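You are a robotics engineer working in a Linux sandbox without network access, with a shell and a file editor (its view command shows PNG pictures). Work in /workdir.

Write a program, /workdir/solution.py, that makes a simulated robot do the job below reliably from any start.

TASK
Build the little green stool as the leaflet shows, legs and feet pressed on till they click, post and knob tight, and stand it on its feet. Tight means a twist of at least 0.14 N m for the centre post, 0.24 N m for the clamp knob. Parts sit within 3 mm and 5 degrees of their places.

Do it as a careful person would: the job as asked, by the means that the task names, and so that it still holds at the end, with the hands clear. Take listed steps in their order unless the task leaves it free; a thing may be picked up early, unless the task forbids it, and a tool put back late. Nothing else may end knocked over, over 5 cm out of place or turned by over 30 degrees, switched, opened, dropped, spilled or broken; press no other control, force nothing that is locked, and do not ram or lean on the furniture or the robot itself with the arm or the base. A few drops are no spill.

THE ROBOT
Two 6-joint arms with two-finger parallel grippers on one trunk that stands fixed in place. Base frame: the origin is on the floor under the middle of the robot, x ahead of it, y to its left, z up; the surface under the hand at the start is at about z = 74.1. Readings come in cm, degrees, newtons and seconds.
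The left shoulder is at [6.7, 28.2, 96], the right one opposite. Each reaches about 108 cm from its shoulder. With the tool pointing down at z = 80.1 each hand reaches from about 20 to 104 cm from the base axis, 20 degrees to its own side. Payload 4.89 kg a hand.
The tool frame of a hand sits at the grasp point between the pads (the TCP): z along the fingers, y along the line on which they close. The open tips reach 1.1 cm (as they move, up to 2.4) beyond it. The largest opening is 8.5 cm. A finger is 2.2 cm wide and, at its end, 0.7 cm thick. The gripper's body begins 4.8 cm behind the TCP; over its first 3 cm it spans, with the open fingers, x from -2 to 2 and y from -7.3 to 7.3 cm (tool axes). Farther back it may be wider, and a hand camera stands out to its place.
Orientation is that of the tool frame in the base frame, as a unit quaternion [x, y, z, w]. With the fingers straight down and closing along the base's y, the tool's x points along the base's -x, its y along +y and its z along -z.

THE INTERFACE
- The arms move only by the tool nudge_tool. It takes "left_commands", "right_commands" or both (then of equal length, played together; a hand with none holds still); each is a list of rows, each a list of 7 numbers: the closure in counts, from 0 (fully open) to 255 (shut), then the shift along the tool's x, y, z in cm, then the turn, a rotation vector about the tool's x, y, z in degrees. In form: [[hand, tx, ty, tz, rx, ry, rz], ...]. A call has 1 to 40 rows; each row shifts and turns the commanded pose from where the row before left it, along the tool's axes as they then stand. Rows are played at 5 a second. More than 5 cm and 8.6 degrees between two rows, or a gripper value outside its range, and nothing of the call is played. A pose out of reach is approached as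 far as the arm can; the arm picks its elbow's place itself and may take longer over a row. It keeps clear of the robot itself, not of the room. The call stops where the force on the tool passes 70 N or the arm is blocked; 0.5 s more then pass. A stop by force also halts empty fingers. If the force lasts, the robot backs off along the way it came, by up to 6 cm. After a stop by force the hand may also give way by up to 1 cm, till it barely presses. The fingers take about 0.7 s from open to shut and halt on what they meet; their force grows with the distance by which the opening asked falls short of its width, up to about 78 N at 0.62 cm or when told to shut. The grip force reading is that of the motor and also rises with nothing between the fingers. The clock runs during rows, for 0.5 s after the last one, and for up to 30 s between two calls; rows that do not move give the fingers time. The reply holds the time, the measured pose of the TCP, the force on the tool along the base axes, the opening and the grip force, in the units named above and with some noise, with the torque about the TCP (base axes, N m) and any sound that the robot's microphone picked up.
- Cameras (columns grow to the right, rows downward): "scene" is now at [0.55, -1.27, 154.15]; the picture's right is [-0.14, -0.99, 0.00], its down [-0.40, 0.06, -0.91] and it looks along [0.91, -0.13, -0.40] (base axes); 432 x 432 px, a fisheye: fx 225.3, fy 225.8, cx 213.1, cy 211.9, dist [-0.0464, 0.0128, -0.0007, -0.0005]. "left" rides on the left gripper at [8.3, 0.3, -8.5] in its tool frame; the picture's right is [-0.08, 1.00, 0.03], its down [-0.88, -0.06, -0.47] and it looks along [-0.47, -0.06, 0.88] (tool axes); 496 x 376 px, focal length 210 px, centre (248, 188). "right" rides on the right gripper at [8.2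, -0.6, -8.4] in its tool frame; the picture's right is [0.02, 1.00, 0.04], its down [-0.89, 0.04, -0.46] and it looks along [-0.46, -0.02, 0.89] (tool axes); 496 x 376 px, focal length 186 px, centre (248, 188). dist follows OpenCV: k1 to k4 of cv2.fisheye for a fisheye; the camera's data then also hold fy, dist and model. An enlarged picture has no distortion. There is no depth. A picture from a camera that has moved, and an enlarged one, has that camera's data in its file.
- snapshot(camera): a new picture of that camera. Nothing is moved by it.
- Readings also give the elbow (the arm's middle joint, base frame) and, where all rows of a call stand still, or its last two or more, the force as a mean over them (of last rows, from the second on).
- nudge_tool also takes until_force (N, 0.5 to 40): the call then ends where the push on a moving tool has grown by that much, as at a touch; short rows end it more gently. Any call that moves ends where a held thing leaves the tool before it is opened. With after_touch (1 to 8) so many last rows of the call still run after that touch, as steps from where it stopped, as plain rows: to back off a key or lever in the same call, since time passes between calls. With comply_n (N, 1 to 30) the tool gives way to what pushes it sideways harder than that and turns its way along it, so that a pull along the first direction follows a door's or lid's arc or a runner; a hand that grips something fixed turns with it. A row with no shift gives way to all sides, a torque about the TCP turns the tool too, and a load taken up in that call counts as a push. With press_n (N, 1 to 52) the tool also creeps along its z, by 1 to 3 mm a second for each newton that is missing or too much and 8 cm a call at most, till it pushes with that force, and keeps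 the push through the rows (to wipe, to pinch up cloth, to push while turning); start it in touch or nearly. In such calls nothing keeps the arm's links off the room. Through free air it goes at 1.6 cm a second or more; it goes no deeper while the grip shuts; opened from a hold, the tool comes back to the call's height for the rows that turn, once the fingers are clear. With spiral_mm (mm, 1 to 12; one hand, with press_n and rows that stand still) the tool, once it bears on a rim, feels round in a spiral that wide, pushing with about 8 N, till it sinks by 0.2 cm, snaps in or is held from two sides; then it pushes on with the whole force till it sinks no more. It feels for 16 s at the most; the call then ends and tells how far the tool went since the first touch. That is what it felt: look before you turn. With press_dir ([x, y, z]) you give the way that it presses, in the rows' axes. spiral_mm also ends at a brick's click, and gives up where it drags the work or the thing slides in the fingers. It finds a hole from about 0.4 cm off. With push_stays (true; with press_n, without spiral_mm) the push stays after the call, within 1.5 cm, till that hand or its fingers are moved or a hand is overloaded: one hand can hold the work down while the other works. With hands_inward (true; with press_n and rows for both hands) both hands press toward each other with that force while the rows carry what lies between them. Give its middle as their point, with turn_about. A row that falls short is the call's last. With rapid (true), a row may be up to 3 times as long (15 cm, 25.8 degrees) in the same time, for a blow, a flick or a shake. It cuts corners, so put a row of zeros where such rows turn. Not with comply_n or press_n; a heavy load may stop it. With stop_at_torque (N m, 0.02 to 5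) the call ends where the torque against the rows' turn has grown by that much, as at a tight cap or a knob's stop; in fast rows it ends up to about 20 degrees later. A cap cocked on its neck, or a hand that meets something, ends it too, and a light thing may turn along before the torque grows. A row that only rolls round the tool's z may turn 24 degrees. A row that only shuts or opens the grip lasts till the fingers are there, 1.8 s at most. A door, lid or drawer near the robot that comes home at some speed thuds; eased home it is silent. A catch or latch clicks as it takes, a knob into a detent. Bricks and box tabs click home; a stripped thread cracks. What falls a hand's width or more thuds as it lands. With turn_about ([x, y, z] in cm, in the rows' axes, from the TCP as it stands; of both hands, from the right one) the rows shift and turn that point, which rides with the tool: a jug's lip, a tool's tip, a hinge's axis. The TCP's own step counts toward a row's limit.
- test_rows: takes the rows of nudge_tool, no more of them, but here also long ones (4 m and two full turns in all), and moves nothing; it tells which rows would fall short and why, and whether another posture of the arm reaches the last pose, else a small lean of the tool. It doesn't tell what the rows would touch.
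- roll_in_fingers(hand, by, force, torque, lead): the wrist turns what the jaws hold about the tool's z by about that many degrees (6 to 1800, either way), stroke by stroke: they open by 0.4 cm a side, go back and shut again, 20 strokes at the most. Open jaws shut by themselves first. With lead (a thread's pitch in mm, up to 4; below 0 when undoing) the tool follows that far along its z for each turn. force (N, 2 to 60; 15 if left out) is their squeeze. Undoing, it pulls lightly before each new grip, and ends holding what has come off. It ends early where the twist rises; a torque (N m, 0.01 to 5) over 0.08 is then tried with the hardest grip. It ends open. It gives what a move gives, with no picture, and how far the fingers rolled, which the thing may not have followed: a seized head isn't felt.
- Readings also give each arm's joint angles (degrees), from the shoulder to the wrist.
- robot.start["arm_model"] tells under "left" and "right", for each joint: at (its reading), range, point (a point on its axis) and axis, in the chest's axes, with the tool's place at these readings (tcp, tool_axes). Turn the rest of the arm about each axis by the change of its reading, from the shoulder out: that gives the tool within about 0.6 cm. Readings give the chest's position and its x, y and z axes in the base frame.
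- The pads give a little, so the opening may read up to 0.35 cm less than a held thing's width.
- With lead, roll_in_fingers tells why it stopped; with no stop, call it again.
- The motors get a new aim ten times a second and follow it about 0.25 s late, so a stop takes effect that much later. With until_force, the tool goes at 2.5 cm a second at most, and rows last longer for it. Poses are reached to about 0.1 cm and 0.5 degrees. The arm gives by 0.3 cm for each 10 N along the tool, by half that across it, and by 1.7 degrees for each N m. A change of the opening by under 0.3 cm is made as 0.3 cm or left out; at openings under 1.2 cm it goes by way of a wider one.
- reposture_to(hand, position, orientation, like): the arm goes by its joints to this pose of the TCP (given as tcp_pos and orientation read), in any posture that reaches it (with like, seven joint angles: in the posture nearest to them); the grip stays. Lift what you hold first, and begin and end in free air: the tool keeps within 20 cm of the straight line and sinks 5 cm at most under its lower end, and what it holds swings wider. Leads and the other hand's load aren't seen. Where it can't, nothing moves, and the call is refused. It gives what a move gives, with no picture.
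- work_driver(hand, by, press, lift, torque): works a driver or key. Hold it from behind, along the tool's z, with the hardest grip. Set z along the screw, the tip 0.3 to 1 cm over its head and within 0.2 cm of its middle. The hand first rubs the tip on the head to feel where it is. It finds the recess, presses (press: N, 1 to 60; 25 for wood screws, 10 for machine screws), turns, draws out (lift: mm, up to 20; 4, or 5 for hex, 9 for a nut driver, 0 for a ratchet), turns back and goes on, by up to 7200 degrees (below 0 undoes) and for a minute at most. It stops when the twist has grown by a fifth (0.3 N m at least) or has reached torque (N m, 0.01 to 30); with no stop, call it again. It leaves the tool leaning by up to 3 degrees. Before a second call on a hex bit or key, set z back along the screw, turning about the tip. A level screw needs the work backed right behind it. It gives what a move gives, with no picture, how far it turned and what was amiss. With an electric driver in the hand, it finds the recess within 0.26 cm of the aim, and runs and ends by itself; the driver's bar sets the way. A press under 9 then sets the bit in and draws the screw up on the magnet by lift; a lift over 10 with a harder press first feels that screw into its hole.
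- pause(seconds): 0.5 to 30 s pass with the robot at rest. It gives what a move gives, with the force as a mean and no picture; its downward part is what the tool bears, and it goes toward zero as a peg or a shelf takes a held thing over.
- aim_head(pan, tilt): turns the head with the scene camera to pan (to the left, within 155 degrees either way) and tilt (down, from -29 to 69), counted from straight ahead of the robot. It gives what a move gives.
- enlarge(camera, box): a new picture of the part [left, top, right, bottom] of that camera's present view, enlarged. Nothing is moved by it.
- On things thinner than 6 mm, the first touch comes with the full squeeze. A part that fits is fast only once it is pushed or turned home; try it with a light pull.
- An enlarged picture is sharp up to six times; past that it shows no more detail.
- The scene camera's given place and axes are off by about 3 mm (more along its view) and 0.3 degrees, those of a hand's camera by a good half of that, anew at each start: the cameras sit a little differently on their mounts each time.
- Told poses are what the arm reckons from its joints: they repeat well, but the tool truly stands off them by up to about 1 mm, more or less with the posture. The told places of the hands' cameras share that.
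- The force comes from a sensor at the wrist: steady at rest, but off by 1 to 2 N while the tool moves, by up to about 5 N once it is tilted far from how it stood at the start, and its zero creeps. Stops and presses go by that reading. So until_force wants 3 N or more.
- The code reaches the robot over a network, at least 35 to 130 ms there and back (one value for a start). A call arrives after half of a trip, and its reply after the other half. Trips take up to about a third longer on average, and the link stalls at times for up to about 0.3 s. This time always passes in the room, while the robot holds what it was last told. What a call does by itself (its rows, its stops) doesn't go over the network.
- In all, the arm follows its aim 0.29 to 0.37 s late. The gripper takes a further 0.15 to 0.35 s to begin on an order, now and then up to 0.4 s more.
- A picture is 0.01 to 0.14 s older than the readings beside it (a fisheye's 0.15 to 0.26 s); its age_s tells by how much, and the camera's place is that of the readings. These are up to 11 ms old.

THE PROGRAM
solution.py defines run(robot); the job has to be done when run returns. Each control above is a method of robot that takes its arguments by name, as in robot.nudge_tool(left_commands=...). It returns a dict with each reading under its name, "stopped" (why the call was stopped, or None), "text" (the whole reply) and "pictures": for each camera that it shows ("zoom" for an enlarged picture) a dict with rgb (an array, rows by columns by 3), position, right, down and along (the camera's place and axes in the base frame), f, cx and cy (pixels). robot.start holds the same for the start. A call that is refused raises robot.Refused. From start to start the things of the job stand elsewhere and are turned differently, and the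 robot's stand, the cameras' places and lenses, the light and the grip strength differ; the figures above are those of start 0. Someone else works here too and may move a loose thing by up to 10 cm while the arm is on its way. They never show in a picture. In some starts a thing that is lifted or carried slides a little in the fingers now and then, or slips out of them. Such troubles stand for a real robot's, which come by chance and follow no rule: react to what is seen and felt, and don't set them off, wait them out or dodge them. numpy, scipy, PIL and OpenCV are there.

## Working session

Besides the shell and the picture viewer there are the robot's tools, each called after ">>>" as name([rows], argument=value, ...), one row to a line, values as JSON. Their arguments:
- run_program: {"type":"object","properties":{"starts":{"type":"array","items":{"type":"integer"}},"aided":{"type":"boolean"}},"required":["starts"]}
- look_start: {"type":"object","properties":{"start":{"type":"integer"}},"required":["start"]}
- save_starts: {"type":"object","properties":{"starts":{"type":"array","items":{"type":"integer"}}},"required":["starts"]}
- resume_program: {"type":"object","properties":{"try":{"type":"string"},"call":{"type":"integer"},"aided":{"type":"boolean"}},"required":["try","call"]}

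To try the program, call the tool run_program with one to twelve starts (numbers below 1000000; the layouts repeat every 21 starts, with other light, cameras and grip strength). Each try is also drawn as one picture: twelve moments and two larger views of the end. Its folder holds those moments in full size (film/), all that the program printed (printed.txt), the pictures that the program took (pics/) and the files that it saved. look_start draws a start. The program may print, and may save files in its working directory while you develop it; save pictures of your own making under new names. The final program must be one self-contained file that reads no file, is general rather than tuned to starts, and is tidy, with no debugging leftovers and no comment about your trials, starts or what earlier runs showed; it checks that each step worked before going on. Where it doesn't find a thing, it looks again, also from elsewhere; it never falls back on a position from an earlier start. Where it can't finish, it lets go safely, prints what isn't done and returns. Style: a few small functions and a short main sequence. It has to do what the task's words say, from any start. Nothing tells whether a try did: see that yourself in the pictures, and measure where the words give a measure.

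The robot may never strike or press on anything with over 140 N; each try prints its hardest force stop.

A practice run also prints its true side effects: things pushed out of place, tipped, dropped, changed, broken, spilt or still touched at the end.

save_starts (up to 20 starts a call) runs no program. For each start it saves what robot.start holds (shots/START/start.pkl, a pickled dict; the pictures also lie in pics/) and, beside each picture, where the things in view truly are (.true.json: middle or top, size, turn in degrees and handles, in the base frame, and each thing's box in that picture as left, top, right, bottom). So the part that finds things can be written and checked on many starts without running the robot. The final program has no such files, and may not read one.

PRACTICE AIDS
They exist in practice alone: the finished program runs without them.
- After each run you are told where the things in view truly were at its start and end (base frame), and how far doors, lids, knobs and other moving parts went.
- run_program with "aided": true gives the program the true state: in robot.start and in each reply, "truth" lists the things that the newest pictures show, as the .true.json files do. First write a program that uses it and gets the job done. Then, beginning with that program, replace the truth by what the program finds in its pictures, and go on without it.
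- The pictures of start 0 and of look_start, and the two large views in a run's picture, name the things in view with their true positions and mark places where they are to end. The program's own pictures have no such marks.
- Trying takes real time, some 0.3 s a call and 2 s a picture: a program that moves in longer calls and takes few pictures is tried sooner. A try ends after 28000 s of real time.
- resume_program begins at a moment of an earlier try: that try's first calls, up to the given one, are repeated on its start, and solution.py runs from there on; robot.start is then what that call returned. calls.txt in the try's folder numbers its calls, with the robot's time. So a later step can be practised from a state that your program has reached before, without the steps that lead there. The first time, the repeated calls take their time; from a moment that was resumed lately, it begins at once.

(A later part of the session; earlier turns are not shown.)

```bash
cd /workdir && ls && cat src/10_geometry.py src/20_arms.py src/30_shapes.py
```

```text
b.sh
c.sh
chk.py
dev.py
ds.py
ed.py
exp
mont.py
ortho0.py
pics
r.sh
runs
shots
show.sh
solution.py
src
st.py
start0
summ.py
summ.txt
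t1.py
t10.py
t11.py
t12.py
t13.py
t14.py
t15.py
t2.py
t3.py
t4.py
t5.py
t6.py
t7.py
t8.py
t9.py
vt.py
x_tight.py
"""Builds the little green stool: post, legs, brace, knob, feet; then stands it up.

Lengths are in cm, angles in degrees, poses are 4 x 4 matrices in the base frame.
Every part's own z points up as it sits on the upside-down seat, from its lower end.
"""
import contextlib
import itertools

import cv2
import numpy as np
from scipy import ndimage
from scipy.spatial import ConvexHull
from scipy.spatial.transform import Rotation

X, Y, Z = np.eye(3)
DOWN = np.diag([-1.0, 1.0, -1.0])


class Failed(Exception):
    """A step did not work."""


# ---------------------------------------------------------------- geometry

def unit(v):
    return np.asarray(v, float) / (np.linalg.norm(v, axis=-1, keepdims=True) + 1e-12)


def turn(axis, degrees):
    return Rotation.from_rotvec(unit(axis) * np.radians(degrees)).as_matrix()


def pose(place=(0, 0, 0), axes=np.eye(3)):
    T = np.eye(4)
    T[:3, :3], T[:3, 3] = axes, place
    return T


def frame(z, x):
    """Axes with this z, and with x as near to the given one as can be."""
    z = unit(z)
    y = unit(np.cross(z, x))
    return np.stack([np.cross(y, z), y, z], axis=1)


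def moved(T, shift):
    return pose(shift) @ T


def backed(T, distance):
    """The tool's pose, drawn back along its fingers."""
    return T @ pose(-distance * Z)


def placed(T, points):
    return np.asarray(points) @ T[:3, :3].T + T[:3, 3]


def angle(a, b):
    return np.degrees(np.arccos(np.clip(unit(a) @ unit(b), -1, 1)))


def apart(A, B):
    return np.linalg.norm(A[:3, 3] - B[:3, 3])


def heading(v):
    return np.degrees(np.arctan2(v[1], v[0]))


inverse = np.linalg.inv


# ---------------------------------------------------------------- the arms

OPEN = 8.5
STIFFNESS = 19.0
ARM_REACH = 80.5
ROLL_LIMIT = 168.0


class Arm:
    """One arm. The right one is reckoned as the mirror image of the left."""

    def __init__(self, rig, name, side):
        self.rig, self.name, self.side = rig, name, side
        self.mirror = np.diag([1.0, side, 1.0, 1.0])
        self.base = np.array([6.0, 42.0 * side, 96.0])
        self.rest = pose([48, 33 * side, 120], DOWN)
        self.width, self.held, self.zero = OPEN, None, np.zeros(2)

    @property
    def other(self):
        return self.rig.right if self is self.rig.left else self.rig.left

    def reading(self, what):
        return np.array(self.rig.state[f'{self.name}_{what}'])

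    @property
    def pose(self):
        return pose(self.reading('tcp_pos'), Rotation.from_quat(self.reading('orientation')).as_matrix())

    def posture(self, T):
        """The swivel and wrist angles for a pose, and the places of the three wrist joints."""
        T = self.mirror @ moved(T, -self.base) @ self.mirror
        last = T[:3, 3] - 24.2 * T[:3, 2]
        swivel = heading(last) + np.degrees(np.arcsin(13.4 / max(np.hypot(*last[:2]), 13.5)))
        plane = turn(Z, swivel)
        R = plane.T @ T[:3, :3] @ DOWN
        pitch = np.arctan2(R[0, 2], R[2, 2])
        wrist = np.degrees([pitch, -np.arcsin(np.clip(R[1, 2], -1, 1)), np.arctan2(R[1, 0], R[1, 1])])
        middle = last - plane @ [10 * np.cos(pitch), 0, -10 * np.sin(pitch)]
        joints = np.array([middle + 13.4 * plane[:, 1], middle, last])
        return np.array([swivel, *wrist]), joints * [1, self.side, 1] + self.base

    def reaches(self, T, spare=0.0):
        (_, pitch, lean, roll), joints = self.posture(T)
        stretch = np.linalg.norm(joints[0] - self.base)
        return (25 < stretch < ARM_REACH - spare and abs(roll) < ROLL_LIMIT - 2 * spare
                and abs(lean) < 70 and abs(pitch) < 80)

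    def balls(self, T, width):
        """Balls that fill the hand, the wrist and the end of the forearm."""
        joints = self.posture(T)[1]
        forearm = joints[0] + np.outer((8, 16, 24), unit(self.base - joints[0]))
        centres = np.vstack([joints, joints[:2].mean(0), forearm])
        return np.vstack([hand_balls(T, width), np.insert(centres, 3, 7, axis=1)])

    def oriented(self, angles):
        swivel, pitch, lean, roll = angles
        R = turn(Z, swivel) @ turn(Y, pitch) @ turn(X, lean) @ turn(Z, roll) @ DOWN
        return self.mirror[:3, :3] @ R @ self.mirror[:3, :3]

    def rolls(self, T, roll):
        """Poses from this one on, in which only the wrist rolls, up to this angle."""
        *others, first = self.posture(T)[0]
        return [pose(T[:3, 3], self.oriented([*others, a]))
                for a in np.linspace(first, roll, int(abs(roll - first) / 22) + 2)]

    def unwound(self, T):
        """The pose, or the same with the fingers swapped, whichever needs less roll of the wrist."""
        return min((T, T @ pose(axes=turn(Z, 180))), key=lambda T: abs(self.posture(T)[0][3]))

    def drawn_in(self, T):
        """The pose, moved toward the shoulder until the arm is long enough."""
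        for _ in range(30):
            out = self.posture(T)[1][0] - self.base
            if np.linalg.norm(out) < ARM_REACH:
                break
            T = moved(T, -0.5 * unit(out * [1, 1, 0]))
        return T

    def way(self, goal, height=0.0):
        """Poses that lead to the goal by way of this height, without winding up the wrist."""
        start, end = (self.drawn_in(moved(T, max(height - T[2, 3], 0) * Z)) for T in (self.pose, goal))
        first, last = self.posture(start)[0], self.posture(end)[0]
        shift = end[:3, 3] - start[:3, 3]
        count = int(max(np.linalg.norm(shift) / 4.4, angle(start[:3, 2], end[:3, 2]) / 5.5)) + 1
        roll = last[3] - first[3] + last[0] - first[0]
        early = np.array([0, 0, 0, roll - np.clip(roll, -5 * count, 5 * count)])
        return self.rolls(start, first[3] + early[3]) + [
            self.drawn_in(pose(start[:3, 3] + f * shift, self.oriented((1 - f) * (first + early) + f * last)))
            for f in np.linspace(0, 1, count + 1)[1:]] + [goal]

    def row(self, shift=(0, 0, 0), spin=(0, 0, 0)):
        return [float(v) for v in (np.clip(255 * (1 - self.width / OPEN), 0, 255), *shift, *spin)]

    def rows(self, poses, step=4.6, start=None):
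        rows, A = [], self.pose if start is None else start
        for B in poses:
            shift = B[:3, 3] - A[:3, 3]
            spin = Rotation.from_matrix(A[:3, :3].T @ B[:3, :3]).as_rotvec(degrees=True)
            length, size = np.linalg.norm(shift), np.linalg.norm(spin)
            if length < 1e-4 and np.abs(spin[:2]).max() < 1e-3 and size < 23:
                rows += [self.row(spin=spin * Z)] * int(size > 0.01)
            else:
                count = int(max(length / step, size / 8.2)) + 1
                rows += [self.row(shift / count @ A[:3, :3] @ turn(spin, size * i / count), spin / count)
                         for i in range(count)]
            A = B
        return rows or [self.row()]

    def play(self, rows, **options):
        return self.rig.play({self: rows}, **options)

    def check(self, goal):
        if apart(self.pose, goal) > 1.2 or np.abs(self.pose - goal)[:3, :3].max() > 0.08:
            raise Failed(f'the {self.name} hand did not get to its place')

    def move(self, *poses, step=2.0):
        self.play(self.rows(poses, step) + [self.row()])
        self.check(poses[-1])

    def travel_rows(self, goal, height=0.0):
        way = self.way(goal, height)
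        return self.rows(way[:-1]) + self.rows([goal], 2.0, way[-2]) + [self.row()]

    def feel(self, goal, force=5.0, step=0.3):
        """Goes toward the goal, and tells whether a touch stopped it."""
        return self.play(self.rows([goal], step), until_force=force)

    def grip(self, width=0.0):
        self.width = width
        self.play([self.row()])
        return self.reading('opening')

    @property
    def strain(self):
        """The upward force on the tool, and the twist about the vertical."""
        return np.array([self.reading('contact_force')[2], self.reading('moment')[2]]) - self.zero

    def tare(self):
        self.play([self.row()] * 2)
        self.zero = self.zero + self.strain

    def press(self, force, rows=None, **options):
        """Presses downward, through these rows or standing still."""
        return self.play(rows or [self.row()] * 8, press_n=force, press_dir=(-self.pose[2, :3]).tolist(), **options)

    def rise(self, height):
        self.play([self.row(height * self.pose[2, :3])] + [self.row()] * 3)

    def ease(self):
        self.rise(max(self.strain[0] - 1, 0) / STIFFNESS)

    @property
    def empty(self):
        return self.reading('opening') < 1 or self.reading('gripper_force') < 4

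    def release(self):
        self.held = None
        self.grip(min(self.reading('opening') + 1.8, OPEN))


class Rig:
    """The robot, with its newest readings and a count of the clicks that it heard."""

    def __init__(self, robot):
        self.robot, self.state, self.clicks = robot, dict(robot.start), 0
        self.left, self.right = self.arms = Arm(self, 'left', 1), Arm(self, 'right', -1)

    def call(self, name, **arguments):
        try:
            reply = getattr(self.robot, name)(**arguments)
        except self.robot.Refused as refusal:
            raise Failed(f'{name} was refused: {refusal}') from refusal
        self.state.update(reply)
        self.clicks += sum(line.startswith('heard') and ('snap' in line or 'click' in line)
                           for line in reply['text'].splitlines())
        for arm in self.arms:
            if arm.held and arm.empty:
                kind, arm.held = arm.held.kind, None
                raise Failed(f'the {kind} slipped out of the {arm.name} hand')
        return reply

    def play(self, rows, **options):
        """Plays rows for one arm or both, and tells whether something stopped them."""
        count = max(map(len, rows.values()))
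        rows = {f'{arm.name}_commands': own + [arm.row()] * (count - len(own)) for arm, own in rows.items()}
        return any(self.call('nudge_tool', **{key: own[i:i + 40] for key, own in rows.items()}, **options)['stopped']
                   for i in range(0, count, 40))

    def travel(self, goals, height=0.0):
        self.play({arm: arm.travel_rows(goal, height) for arm, goal in goals.items()})
        for arm, goal in goals.items():
            arm.check(goal)


# ---------------------------------------------------------------- shapes

def lathe(*profile, at=((0, 0),)):
    """The corners of a convex body: a profile of (radius, height), turned about upright axes."""
    a = np.radians(np.arange(0, 360, 15))
    return np.array([(x + r * c, y + r * s, z) for x, y in at for r, z in profile
                     for c, s in zip(np.cos(a), np.sin(a))])


def box(xs, ys, zs):
    return np.array(list(itertools.product(xs, ys, zs)), float)


BALL = lathe((0.4, -0.95), (0.95, -0.4), (0.95, 0.4), (0.4, 0.95))
CORNERS = np.array([(1, 1), (-1, 1), (-1, -1), (1, -1)])
SOCKETS = CORNERS * (8.5, 6.0)
# Weights for log red, green and blue; with them a part stands out from wood and card by about 1.
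GREEN, ORANGE, WHITE, BLACK, DARK = np.array(
    [(-2, 2, 0), (2.2, -2, -0.2), (-1.6, 0.1, 1.9), (-0.8, -0.7, 0.8), (-0.5, -0.5, -0.3)], 'f4')
TINT = dict(seat=GREEN, post=WHITE, leg=GREEN, brace=WHITE, knob=ORANGE, foot=BLACK, leaflet=WHITE, block=DARK)
SHAPE = dict(
    seat=[lathe((2.38, 1.0), (2.4, 2.2), at=CORNERS * (9.12, 6.62))]
    + [lathe((2.0, 1), (2.0, 3.55), at=[s]) for s in SOCKETS],
    post=[lathe((1.27, 0), (1.27, 6.9))],
    leg=[lathe((1.22, 0.05), (1.5, 0.3), (1.5, 8.1)), lathe((1.15, 8.1), (1.15, 13.92), (0.87, 14.25))],
    brace=[lathe((2.04, 0.6), (2.04, 0.95), at=[s]) for s in SOCKETS] + [lathe((1.7, 0.6), (1.7, 0.95))]
    + [lathe((0.9, 0.6), (0.9, 0.95), at=[s, -s]) for s in SOCKETS[:2]],
    knob=[lathe((1.67, -0.1), (1.67, 1.38), (1.36, 1.7))],
    foot=[lathe((1.68, 0), (1.68, 1.8), (1.34, 2.18))],
    leaflet=[np.array([(0, -21, 0), (0, 21, 0), (15, 21, 25.9), (15, -21, 25.9)])],
    table=[np.array([(0, -62.5, 0), (0, 62.5, 0), (82, 62.5, 0), (82, -62.5, 0)])],
    tray=[np.insert(CORNERS * (13.8, 12.9), 2, 0.6, axis=1)],
    block=[lathe((1.55, 3.1), at=[c]) for c in CORNERS * (4.1, 4.8)])
# What a hand has to keep clear of, where that is more than the outline that is seen.
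SOLID = dict(
    SHAPE,
    seat=[lathe((1.9, 0), (2.4, 0.6), at=CORNERS * (9.12, 6.62)), lathe((1.4, 0.6), (1.4, 1.9), (0.4, 3.1))]
    + SHAPE['seat'][1:] + [box(np.multiply(xs, sign), np.multiply(ys, sign), (0.6, 2.2)) for sign in (1, -1)
                           for xs, ys in (((-10, 10), (8.6, 9)), ((11.1, 11.5), (-7.5, 7.5)))],
    brace=[np.vstack([body - 0.6 * Z, body + 0.2 * Z]) for body in SHAPE['brace']],
    post=SHAPE['post'] + [lathe((0.4, 7), (0.4, 8.9))],
    leaflet=[np.vstack([SHAPE['leaflet'][0], box((-0.5, 18), (-21, 21), (0,))])],
    table=[box((-25, 90), (-90, 90), (-9, 0))],
    tray=[box((-13.8, 13.8), (-12.9, 12.9), (0, 0.8))] + [box((-3, 12.5), (y - 1, y + 1), (0, 1.4)) for y in (-9, 9)],
    block=[box((-7.2, 7.2), (-8.1, 8.1), (0, 3.1)), box((-17.7, 9.1), (-10.6, 10.6), (0, 0.75)),
           lathe((0.5, 0), (0.5, 2.1), at=[(-13.2, 4.8)])],
    snag=[0.05 * BALL])
LENGTH = dict(dict.fromkeys(SOLID, 0), seat=3.65, post=7.0, leg=14.4, brace=1.15, knob=1.8, foot=2.2, block=3.1)
# The leaflet's steps: where on the seat the lower ends of the parts belong.
STEPS = dict(post=[(0, 0, 1.9)], leg=[(x, y, 0.45) for x, y in SOCKETS], brace=[(0, 0, 8.6)],
             knob=[(0, 0, 9.8)], foot=[(x, y, 13.4) for x, y in SOCKETS])


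def tip_reach(width):
    return np.interp(width, [0, 3.5, 5.5, 7, OPEN], [2.36, 2.26, 1.96, 1.6, 1.05])


def fingers(width):
    """Convex bodies, in the tool's frame, that cover what a hand's camera sees of its gripper."""
    y, z = width / 2, tip_reach(width)
    tip = box((-1.2, 1.2), (y - 0.05, y + 0.85), (z + 0.05,))
    root = box((-1.4, 1.4), (y - 0.05, y + 1.7), (z - 3.7,))
    joint = box((-1.9, 1.9), (y + 0.1, y + 3.4), (z - 3.7, z - 5.2))
    knuckle = box((-2.1, 2.1), (0.4, 5 + width / 3.5), (-7.2,))
    one = [np.vstack([tip, root]), np.vstack([joint, knuckle])]
    return one + [body * (1, -1, 1) for body in one] + [box((-2, 3.4), (-4, 4), (-7.5, -5.6))]


def hand_balls(T, width):
    """Balls that fill the gripper and its camera, the large ones with room to spare: rows of x, y, z, radius."""
    y, z = width / 2, tip_reach(width)
    finger = [(x, y + 0.35, z - back, 0.35) for x in (-0.75, 0, 0.75) for back in (0.35, 1.1, 1.9)]
    finger += [(x, y + out, z - back, radius) for x in (-0.7, 0.7)
               for out, back, radius in ((0.6, 2.9, 0.7), (1.1, 4.4, 1.2), (2.2, 5.3, 1.2), (2.0, 7.4, 1.7))]
    finger += [(0, 1.5, -7, 2.2), (0, 4.8, -9, 2.4)]
    body = [(0, 0, -11.5, 4.5), (0, 0, -16, 5), (0, 0, -20, 5), (8.6, 0, -9.3, 3), (5, 0, -12, 3), (-4, 0, -11, 3.2)]
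    balls = np.vstack([finger, np.multiply(finger, (1, -1, 1, 1)), body])
    return np.c_[placed(T, balls[:, :3]), balls[:, 3]]
```

```bash
cd /workdir && cat src/40_vision.py src/50_survey.py
```

```text
# ---------------------------------------------------------------- seeing

def nudged(T, change, about=(0, 0, 0)):
    """The pose, shifted and turned by six numbers in its own axes."""
    R = Rotation.from_rotvec(change[3:6], degrees=True).as_matrix()
    return T @ pose(change[:3] + about - R @ about, R)


def camera_pose(picture):
    return pose(picture['position'], np.stack([picture[k] for k in ('right', 'down', 'along')], axis=1))


class Camera:
    """A camera, and how far it truly sits from its told place."""

    def __init__(self, rig, name, arm=None):
        self.rig, self.name, self.arm, self.error = rig, name, arm, np.zeros(6)
        self.doubt = np.array([0.3, 0.3, 0.5, 0.3, 0.3, 0.3]) * (0.55 if arm else 1)
        self.lens = rig.call('snapshot', camera=name)['pictures'][name]
        self.mount = inverse(self.carrier()) @ camera_pose(self.lens)

    def carrier(self):
        return self.arm.pose if self.arm else np.eye(4)

    def look(self, hidden=(), point=None, radius=None):
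        """A new view, with the arms and these parts hidden: all that the camera sees, or enlarged round a point."""
        if point is None:
            picture = self.rig.call('snapshot', camera=self.name)['pictures'][self.name]
        else:
            picture = self.rig.call('enlarge', camera=self.name, box=self.window(point, radius))['pictures']['zoom']
        view, bodies = View(picture, self), [body for part in hidden for body in part.bodies()]
        for arm in self.rig.arms:
            hand = [placed(arm.pose, body) for body in fingers(arm.reading('opening'))]
            if arm is self.arm:
                view.hide(hand)
            else:
                bodies += hand + [ball[:3] + ball[3] * BALL for ball in arm.balls(arm.pose, OPEN) if ball[3] > 2]
        view.hide([body for body in bodies if placed(inverse(view.told), body)[:, 2].min() > 2])
        return view

    def window(self, point, radius):
        lens, size = self.lens, np.array(self.lens['rgb'].shape[1::-1])
        ray = placed(inverse(self.carrier() @ self.mount), point)
        depth = max(ray[2], 1)
        if lens.get('model') == 'fisheye':
            depth = np.linalg.norm(ray) * np.sinc(angle(ray, Z) / 180)
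        half = size / 2 * np.clip(2 * radius * lens['f'] / depth / size.min(), 0.2, 1)
        middle = np.clip(lens['f'] * ray[:2] / depth + (lens['cx'], lens['cy']), half, size - half)
        return [int(round(v)) for v in (*(middle - half), *(middle + half))]


class View:
    """A picture, with a mask of what in it is not hidden."""

    def __init__(self, picture, camera):
        self.camera, self.told = camera, camera_pose(picture)
        self.focal, self.centre = picture['f'], np.array([picture['cx'], picture['cy']]) - 0.5
        self.rgb = cv2.GaussianBlur(np.asarray(picture['rgb'], 'f4'), (0, 0), 0.8)
        self.clear = np.ones(self.rgb.shape[:2], 'f4')

    def project(self, points, error=None):
        T = nudged(self.told, self.camera.error if error is None else error)
        rays = (points - T[:3, 3]) @ T[:3, :3]
        return self.centre + self.focal * rays[..., :2] / np.maximum(rays[..., 2:], 0.5)

    def sample(self, image, pixels):
        return cv2.remap(image, pixels.astype('f4'), None, cv2.INTER_LINEAR)

    def cover(self, bodies):
        mask = np.zeros(self.clear.shape, 'f4')
        for body in bodies:
            cv2.fillConvexPoly(mask, cv2.convexHull(np.int32(8 * self.project(body))), 1, shift=3)
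        return mask

    def hide(self, bodies):
        self.clear = self.clear * (1 - cv2.dilate(self.cover(bodies), np.ones((5, 5))))

    def outline(self, bodies, clear):
        """Points on the bodies' common outline that the view shows, and its normals there."""
        points, normals = [], []
        for body in bodies:
            pixels = self.project(body)
            ring = cv2.convexHull(pixels.astype('f4'), returnPoints=False)[:, 0]
            ring = np.append(ring, ring[0])
            sides = np.diff(pixels[ring], axis=0)
            along = np.append(0, np.cumsum(np.linalg.norm(sides, axis=1)))
            at = np.linspace(0, along[-1], int(np.clip(along[-1] / 4, 12, 240)), endpoint=False)
            points.append(np.stack([np.interp(at, along, c) for c in body[ring].T], axis=1))
            normals.append(unit(sides[np.searchsorted(along, at, 'right') - 1])[:, ::-1] * (1, -1))
        points, normals = np.vstack(points), np.vstack(normals)
        near = self.project(points)[:, None] + normals[:, None] * np.array([[3], [-3]])
        shown = (self.sample(self.cover(bodies), near)[:, 0] < 0.1) & (self.sample(clear, near).min(1) > 0.9)
        return points[shown], normals[shown]

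    def edges(self, part, reach):
        """Seeks the outline within reach: its points and normals, the edges found, and their weights."""
        tint, clear = TINT[part.kind], self.clear * (1 - self.cover(part.trim()))
        points, normals = self.outline(part.bodies(), clear)
        if not len(points):
            return points, normals, normals, np.zeros(0)
        pixels, each = self.project(points), np.arange(len(points))
        span = int(np.clip(reach * self.focal / np.linalg.norm(points.mean(0) - self.told[:3, 3]), 3, 60))
        steps = np.arange(-span - 3, span + 4)
        line = pixels[:, None] + normals[:, None] * steps[:, None]
        rgb, clear = self.sample(self.rgb, line), self.sample(clear, line) > 0.99
        shade = np.log(rgb + 8) @ tint
        drop = (shade[:, :-6] + shade[:, 1:-5] - shade[:, 5:-1] - shade[:, 6:]) / 2 * clear[:, :-6] * clear[:, 6:]
        lengths = np.linalg.norm(rgb[:, 2:] - rgb[:, :-2], axis=2)[:, 2:-2]
        best = (lengths ** 0.3 * np.clip(drop, 0, 1.5) * np.exp(-0.5 * (steps[3:-3] / span) ** 2)).argmax(1)
        near = rgb[each[:, None], best[:, None] + np.arange(7)]
        level = (near * (tint / (near[:, -1:] + 8))).sum(2)
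        falls = np.maximum(-np.diff(level, axis=1), 1e-6) ** 2
        offset = steps[best + 3] + falls @ np.arange(-2.5, 3) / falls.sum(1)
        return points, normals, pixels + normals * offset[:, None], np.clip(4 * drop[each, best] - 0.8, 0, 1)


class Part:
    """A thing and where it is. The seat also lists the kinds and places of what is fitted to it."""

    def __init__(self, kind, T, scale, fitted=()):
        self.kind, self.pose, self.scale, self.fitted, self.quality = kind, T, scale, fitted, 0.0

    @property
    def axis(self):
        return self.pose[:3, 2]

    @property
    def upright(self):
        return abs(self.axis[2]) > 0.75

    @property
    def middle(self):
        return self.point(Z * LENGTH[self.kind] / 2)

    @property
    def centre(self):
        """The middle of the thing together with what is fitted to it."""
        return self.point(Z * max([LENGTH[self.kind]] + [at[2] + LENGTH[kind] for kind, at in self.fitted]) / 2)

    def point(self, local):
        return placed(self.pose, self.scale * np.asarray(local))

    def place(self, at):
        return pose(self.point(at), self.pose[:3, :3])

    def vacant(self, kind):
        return [at for at in STEPS[kind] if (kind, at) not in self.fitted]

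    def fittings(self):
        return [Part(kind, self.place(at), self.scale) for kind, at in self.fitted]

    def bodies(self):
        """The bodies that show in its colour."""
        legs = [part for part in self.fittings() if part.kind == 'leg']
        return [part.point(body) for part in [self] + legs for body in SHAPE[part.kind]]

    def trim(self):
        """The bodies of other colours that are fitted to it."""
        return [body for part in self.fittings() if part.kind != 'leg' for body in part.solids()]

    def solids(self):
        return [part.point(body) for part in [self] + self.fittings() for body in SOLID[part.kind]]

    def at(self, T):
        return Part(self.kind, T, self.scale, self.fitted)

    def carried(self, T):
        return self.at(T @ self.pose)

    def reversed(self):
        return self.at(self.pose @ pose(Z * LENGTH[self.kind] * self.scale, turn(X, 180)))

    def changed(self, change):
        about = Z * LENGTH[self.kind] / 2 * self.scale
        return Part(self.kind, nudged(self.pose, change, about), self.scale + change[6], self.fitted)


def fit(part, views, doubt, reach=1.0, calibrate=False):
    """The part, moved till its outline lies on the views' edges.

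    doubt tells how far off its shifts and turns may be, in its own axes. With calibrate,
    the part's size and the cameras' errors are found too.
    """
    cameras = list({view.camera: None for view in views}) if calibrate else []
    doubt = np.concatenate([doubt, [0.03 * calibrate]] + [camera.doubt for camera in cameras])
    state = np.concatenate([np.zeros(7)] + [camera.error / camera.doubt for camera in cameras])
    free = np.eye(len(state))[doubt > 0]

    def misses(state):
        change = state * doubt
        guess, errors = part.changed(change), dict(zip(cameras, change[7:].reshape(-1, 6)))
        return np.concatenate([
            ((view.project(guess.point(local), errors.get(view.camera)) - found) * normals).sum(1) / blur
            for view, local, normals, found, blur in matches])

    for span in np.geomspace(reach, 0.2, 6):
        guess, matches, weights = part.changed(state * doubt), [], []
        for view in views:
            points, normals, found, weight = view.edges(guess, span)
            blur = 0.6 + 0.04 * view.focal / np.linalg.norm(guess.middle - view.told[:3, 3])
            matches.append((view, placed(inverse(guess.pose), points) / guess.scale, normals, found, blur))
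            weights.extend(weight)
        for _ in range(2):
            miss = misses(state)
            trust = 0.3 * np.array(weights) / (1 + (miss * 0.15 / span) ** 2) ** 2
            J = np.stack([misses(state + 1e-3 * step) - miss for step in free]) / 1e-3
            state = state - np.linalg.solve(J * trust @ J.T + np.eye(len(J)), J * trust @ miss + free @ state) @ free
        for camera, error in zip(cameras, (state * doubt)[7:].reshape(-1, 6)):
            camera.error = error
    result = part.changed(state * doubt)
    result.quality = np.sum(weights * np.exp(-(misses(state) / 1.5) ** 2)) / max(len(weights), 30)
    return result


# ---------------------------------------------------------------- finding things

CELL = 1 / 3
GRID = np.stack(np.meshgrid(np.arange(48, 124, CELL), np.arange(-84, 72, CELL)), axis=-1)
LYING = turn(Y, 90)
# The ways in which each kind may rest: its axes, the height of its middle over the table,
# the heights at which its colour shows, and the turns about the vertical to be tried.
RESTING = dict(
    seat=[(np.eye(3), 1.83, [1.8], range(0, 180, 6))],
    block=[(np.eye(3), 1.55, [3.1], range(-40, 41, 5))],
    brace=[(np.eye(3), h, [h + 0.3], range(0, 180, 4)) for h in (1.0, 2.2)],
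    leg=[(LYING, 1.9, [1.9], range(0, 180, 9))] + [(np.eye(3), h, [h - 3, h, h + 3, h + 5.5], [0]) for h in (7.6, 10.3)],
    post=[(LYING, 1.7, [1.7], range(0, 180, 15)), (np.eye(3), 4.0, [2, 4, 6], [0])],
    knob=[(np.eye(3), 1.4, [1.7], [0]), (LYING, 2.1, [2.1], range(0, 180, 30))],
    foot=[(np.eye(3), 1.6, [1.9], [0]), (LYING, 2.1, [2.1], range(0, 180, 30))])
TURNED_OVER = [(turn(X, 95.5), 9.0, [4, 9, 14], range(0, 360, 7)), (turn(Y, 95.5), 11.5, [4, 11, 18], range(0, 360, 7)),
               (turn(X, 180), 13.7, [14.5], range(0, 180, 6))]
ON_TABLE = (1.5, 1.5, 0.02, 0, 0, 5)


def ramp(value, low, high):
    return np.clip((value - low) / (high - low), 0, 1)


def likeness(colour, tint):
    """From 0 to 1, how well log colours, taken against the table's, match a part's."""
    red, green, blue = np.moveaxis(colour, -1, 0)
    if tint is WHITE:
        return np.minimum(ramp(blue - red, 0.1, 0.28), ramp(green, -0.25, 0.1))
    if tint is BLACK:
        return np.minimum(ramp(blue - red, 0.15, 0.33), ramp(-green, 0.1, 0.45))
    return ramp(colour @ tint, *((0.1, 0.6) if tint is DARK else (0.4, 0.7)))


def footprint(bodies, corner=GRID[0, 0], shape=GRID.shape[:2]):
    mask = np.zeros(shape, 'f4')
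    for body in bodies:
        cv2.fillConvexPoly(mask, cv2.convexHull(np.int32((body[:, :2] - corner) / CELL * 8)), 1, shift=3)
    return mask


def template(part):
    """Counts a colour for the part inside its footprint, and against it in a band round that."""
    half = int(np.abs(np.vstack(part.bodies())[:, :2]).max() / CELL) + 6
    inside = footprint(part.bodies(), -half * CELL, (2 * half + 1,) * 2)
    band = np.abs(ndimage.distance_transform_edt(1 - inside) - 3) < 1.6
    return (inside / inside.sum() - 0.7 * band / band.sum()).astype('f4')


def seat_doubt(seat):
    """How far off the seat may be as it rests on the table, in its own axes."""
    up = np.abs(np.round(seat.pose[2, :3]))
    return np.append(1.5 - 1.48 * up, 8 * up + 0.5 * (1 - up[2]))


def settled(seat, table):
    """The seat or stool, brought to rest on the table on the face that is nearest to being down."""
    up = np.round(seat.pose[2, :3] / np.abs(seat.pose[2, :3]).max() * 0.51)
    up = seat.pose[:3, :3] @ (up - 0.096 * Z * (up[2] == 0))
    level = seat.carried(pose(seat.centre, turn(np.cross(up, Z), angle(up, Z))) @ pose(-seat.centre))
    return level.carried(pose((table - np.vstack(level.solids())[:, 2].min()) * Z))


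def stud_shows(post, views):
    """How strongly the views show a grey, ridged stud at the post's upper end."""
    line, total = post.point(np.outer(np.linspace(7.2, 8.7, 20), Z)), 0.0
    for view in views:
        aside = 0.7 * unit(np.cross(post.axis, post.middle - view.told[:3, 3]))
        pixels = view.project(np.array([line - aside, line, line + aside]))
        colour = np.log(view.sample(view.rgb, pixels) + 8)
        sign = colour @ (-1, 0, 1) + 2 * np.abs(np.gradient(colour[..., 1], axis=1))
        shown = view.sample(view.clear * (1 - view.cover(post.bodies())), pixels).min(0)
        total += shown @ np.clip((sign[1] - sign[::2]).min(0), 0, 0.4)
    return total


def refined(part, views, reach=1.2):
    """A loose part fitted to the views, whichever way round or up suits them."""
    if part.kind in ('seat', 'leaflet', 'block'):
        return fit(part, views, seat_doubt(part), reach)
    doubt = dict(brace=(5, 5, 5), foot=(15, 15, 0), knob=(15, 15, 0)).get(part.kind, (8, 8, 0))
    ways = [part, part.reversed()] if part.kind == 'leg' else [part]
    if part.kind in ('foot', 'knob') and not part.upright:
        ways += [part.reversed(), part.at(pose(part.middle - (LENGTH[part.kind] / 2 + 0.3) * Z))]
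    along = 0.1 if part.kind == 'leg' and part.upright else 1
    best = max((fit(way, views, (1, 1, along, *doubt), reach) for way in ways),
               key=lambda way: way.quality + 0.1 * way.upright)
    if part.kind == 'post' and stud_shows(best.reversed(), views) > stud_shows(best, views):
        best.pose = best.reversed().pose
    return best


def gap(a, b):
    """The least distance between two parts' axes."""
    a, b = (p.point(np.outer(np.linspace(0.1, 0.9, 12), Z) * LENGTH[p.kind]) for p in (a, b))
    return np.linalg.norm(a[:, None] - b, axis=2).min()


class Survey:
    """Views of the table from several places, and the search in them."""

    def __init__(self, views, table, scale):
        self.views, self.table, self.scale, self.colours = views, table, scale, []
        for view in views:
            colour = np.log(view.rgb + 8)
            level, seen = (image[90:-75, 45:-75] for image in self.level(view, colour, 0))
            self.colours.append(colour - np.median(level[seen] if seen.any() else colour[0], axis=0))

    def level(self, view, image, height):
        """A view's image as a map of a plane above the table, and where the view sees that plane."""
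        pixels = view.project(np.dstack([GRID, np.full(GRID.shape[:2], self.table + height)]))
        return view.sample(image, pixels), view.sample(view.clear, pixels) > 0.99

    def agreed(self, images, heights):
        """A map of the least that the views' images show at these heights."""
        levels = [self.level(view, image, h) for view, image in zip(self.views, images) for h in heights]
        return np.min([np.where(seen, image, 2) for image, seen in levels], axis=0) % 2

    def guesses(self, kind, known=(), more=()):
        """Rough poses at which all views show the kind's colour in its shape, the best first."""
        images, found, scale = [likeness(colour, TINT[kind]) for colour in self.colours], [], self.scale
        tops = {part.kind: footprint(part.bodies() if part.kind == 'table' else part.solids()[:1]) for part in known}
        low = cv2.erode(tops.get('table', np.ones(GRID.shape[:2])), np.ones((45, 5))) * (GRID[..., 0] < 113)
        high = cv2.dilate(tops.get('block', 0) + tops.get('seat', 0 * low), np.ones((9, 9)))
        for (axes, middle, heights, yaws), (rise, allowed) in itertools.product([*RESTING[kind], *more],
                                                                                ((0, low), (2, high))):
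            if not allowed.any() or rise and middle > 7:
                continue
            shown = self.agreed(images, np.add(heights, rise))
            parts = [Part(kind, pose(axes=turn(Z, yaw) @ axes) @ pose(-Z * LENGTH[kind] / 2 * scale), scale)
                     for yaw in yaws]
            scores = np.array([cv2.filter2D(shown, -1, template(p), borderType=cv2.BORDER_CONSTANT) for p in parts])
            best = cv2.GaussianBlur(scores.max(0), (0, 0), 0.7)
            for i, j in np.argwhere((best * allowed > 0.22) & (best == ndimage.maximum_filter(best, 7))):
                part = parts[scores[:, i, j].argmax()]
                found.append((best[i, j], part.at(moved(part.pose, [*GRID[i, j], self.table + middle + rise]))))
        return sorted(found, key=lambda guess: -guess[0])

    def sweep(self, kind, near, xs, ys, yaws, rate):
        """A flat, four-sided thing: the pose at which the steps in colour across its edges rate best."""
        corners = SHAPE[kind][0]
        sides = np.roll(corners, -1, axis=0) - corners
        edge = corners + sides * np.linspace(0.04, 0.96, 20)[:, None, None]
        inward = unit(np.roll(sides, -1, axis=0))
        pairs = np.concatenate([edge + 0.8 * inward, edge - 1.0 * inward]).reshape(-1, 3)
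        places, rated = box(near[0] + np.array(xs), near[1] + np.array(ys), [self.table]), []
        for yaw in yaws:
            score = 0
            for view, colour in zip(self.views, self.colours):
                pixels = view.project(places[:, None] + pairs @ turn(Z, yaw).T)
                inner, outer = np.split(view.sample(np.dstack([colour, view.clear]), pixels), 2, axis=1)
                score += rate((inner - outer)[..., :3] * (inner[..., 3:] + outer[..., 3:] > 1.98))
            rated.append((score.max(), yaw, score.argmax()))
        _, yaw, index = max(rated)
        return Part(kind, pose(places[index], turn(Z, yaw)), 1.0)

    def surroundings(self, centre):
        """The leaflet, the table and the two cardboard inserts: the flat tray and the block with holes."""
        def lighter(steps):
            return np.clip(steps @ (-0.6, 0, 1.4), -0.1, 0.3).mean(1)

        def warmer(steps):
            return np.clip(steps @ (1.6, 0, -1.2), -0.2, 0.4).mean(1)

        def different(steps):
            steps = np.clip(steps @ np.array([(1, -1, 0), (0, 0.25, 0), (0, -0.7, 0.7)]).T, -0.05, 0.05)
            return np.linalg.norm(steps.mean(1), axis=1) + 0.5 * np.linalg.norm(steps, axis=2).mean(1)

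        leaflet = self.sweep('leaflet', centre, range(10, 30), range(-15, 16), range(-21, 22, 3), lighter)
        leaflet = refined(leaflet, self.views, 2.0)
        table = self.sweep('table', leaflet.point(-44 * X), range(-7, 8), range(-12, 13), range(-16, 17), warmer)
        self.hide([leaflet])
        block = self.find('block', 1, [table])
        side = -1 if block and block[0].middle[1] < centre[1] else 1
        tray = self.sweep('tray', table.point([20, -32 * side, 0]), range(-10, 12), range(-10, 11), range(-30, 31, 4),
                          different)
        return [leaflet, table, tray] + block

    def hide(self, parts):
        for view in self.views:
            view.hide([body for part in parts for body in part.bodies()])

    @contextlib.contextmanager
    def without(self, parts):
        """Hides these parts for a while."""
        shown = [view.clear for view in self.views]
        self.hide(parts)
        yield
        for view, clear in zip(self.views, shown):
            view.clear = clear

    def find_seat(self, last):
        """The seat with all that is fitted to it: where it was last, or else anywhere."""
        seat = refined(last, self.views, 1.5)
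        if seat.quality < 0.5:
            whole = not any(map(last.vacant, STEPS))
            ways = [last.at(pose(guess.middle, turn(Z, yaw)) @ moved(guess.pose, -guess.middle))
                    for _, guess in self.guesses('seat', more=TURNED_OVER * whole)[:8] for yaw in (0, 180)]
            ways = [refined(way, self.views, 2.0) for way in ways if whole or way.pose[:3, 0] @ last.pose[:3, 0] > 0]
            seat = max([seat] + ways, key=lambda way: way.quality)
        if seat.quality < 0.3:
            raise Failed('the seat is not to be seen')
        return seat

    def find(self, kind, count, known, places=()):
        """Up to count things of this kind, on the table or at these places. They are hidden from the further search."""
        if not count:
            return []
        guesses = self.guesses(kind, known)[:4 * count + 5] + [(0.22, Part(kind, T, self.scale)) for T in places]
        fitted, found = [(score, refined(part, self.views)) for score, part in guesses], []
        for score, part in sorted(fitted, key=lambda pair: -pair[0] * pair[1].quality):
            if len(found) < count and all(gap(part, other) > 1.9 for other in found):
                part = refined(part, self.views, 0.6) if found else part
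                if score * part.quality > 0.1:
                    found.append(part)
                    self.hide([part] * (kind != 'block'))
        return found

    def find_loose(self, seat, fixed, held):
        """The parts that are neither fitted nor held. The seat is hidden only from the search for green ones."""
        found, due = [], next(filter(seat.vacant, STEPS), None)
        self.hide(seat.fittings() + fixed[:1])
        for kind in ('brace', 'leg', 'post', 'knob', 'foot'):
            with self.without(found + [seat] * (kind == 'leg')):
                found += self.find(kind, len(seat.vacant(kind)) - held.count(kind), fixed + [seat],
                                   [seat.place(at) for at in seat.vacant(kind) if kind == due])
        return found
```

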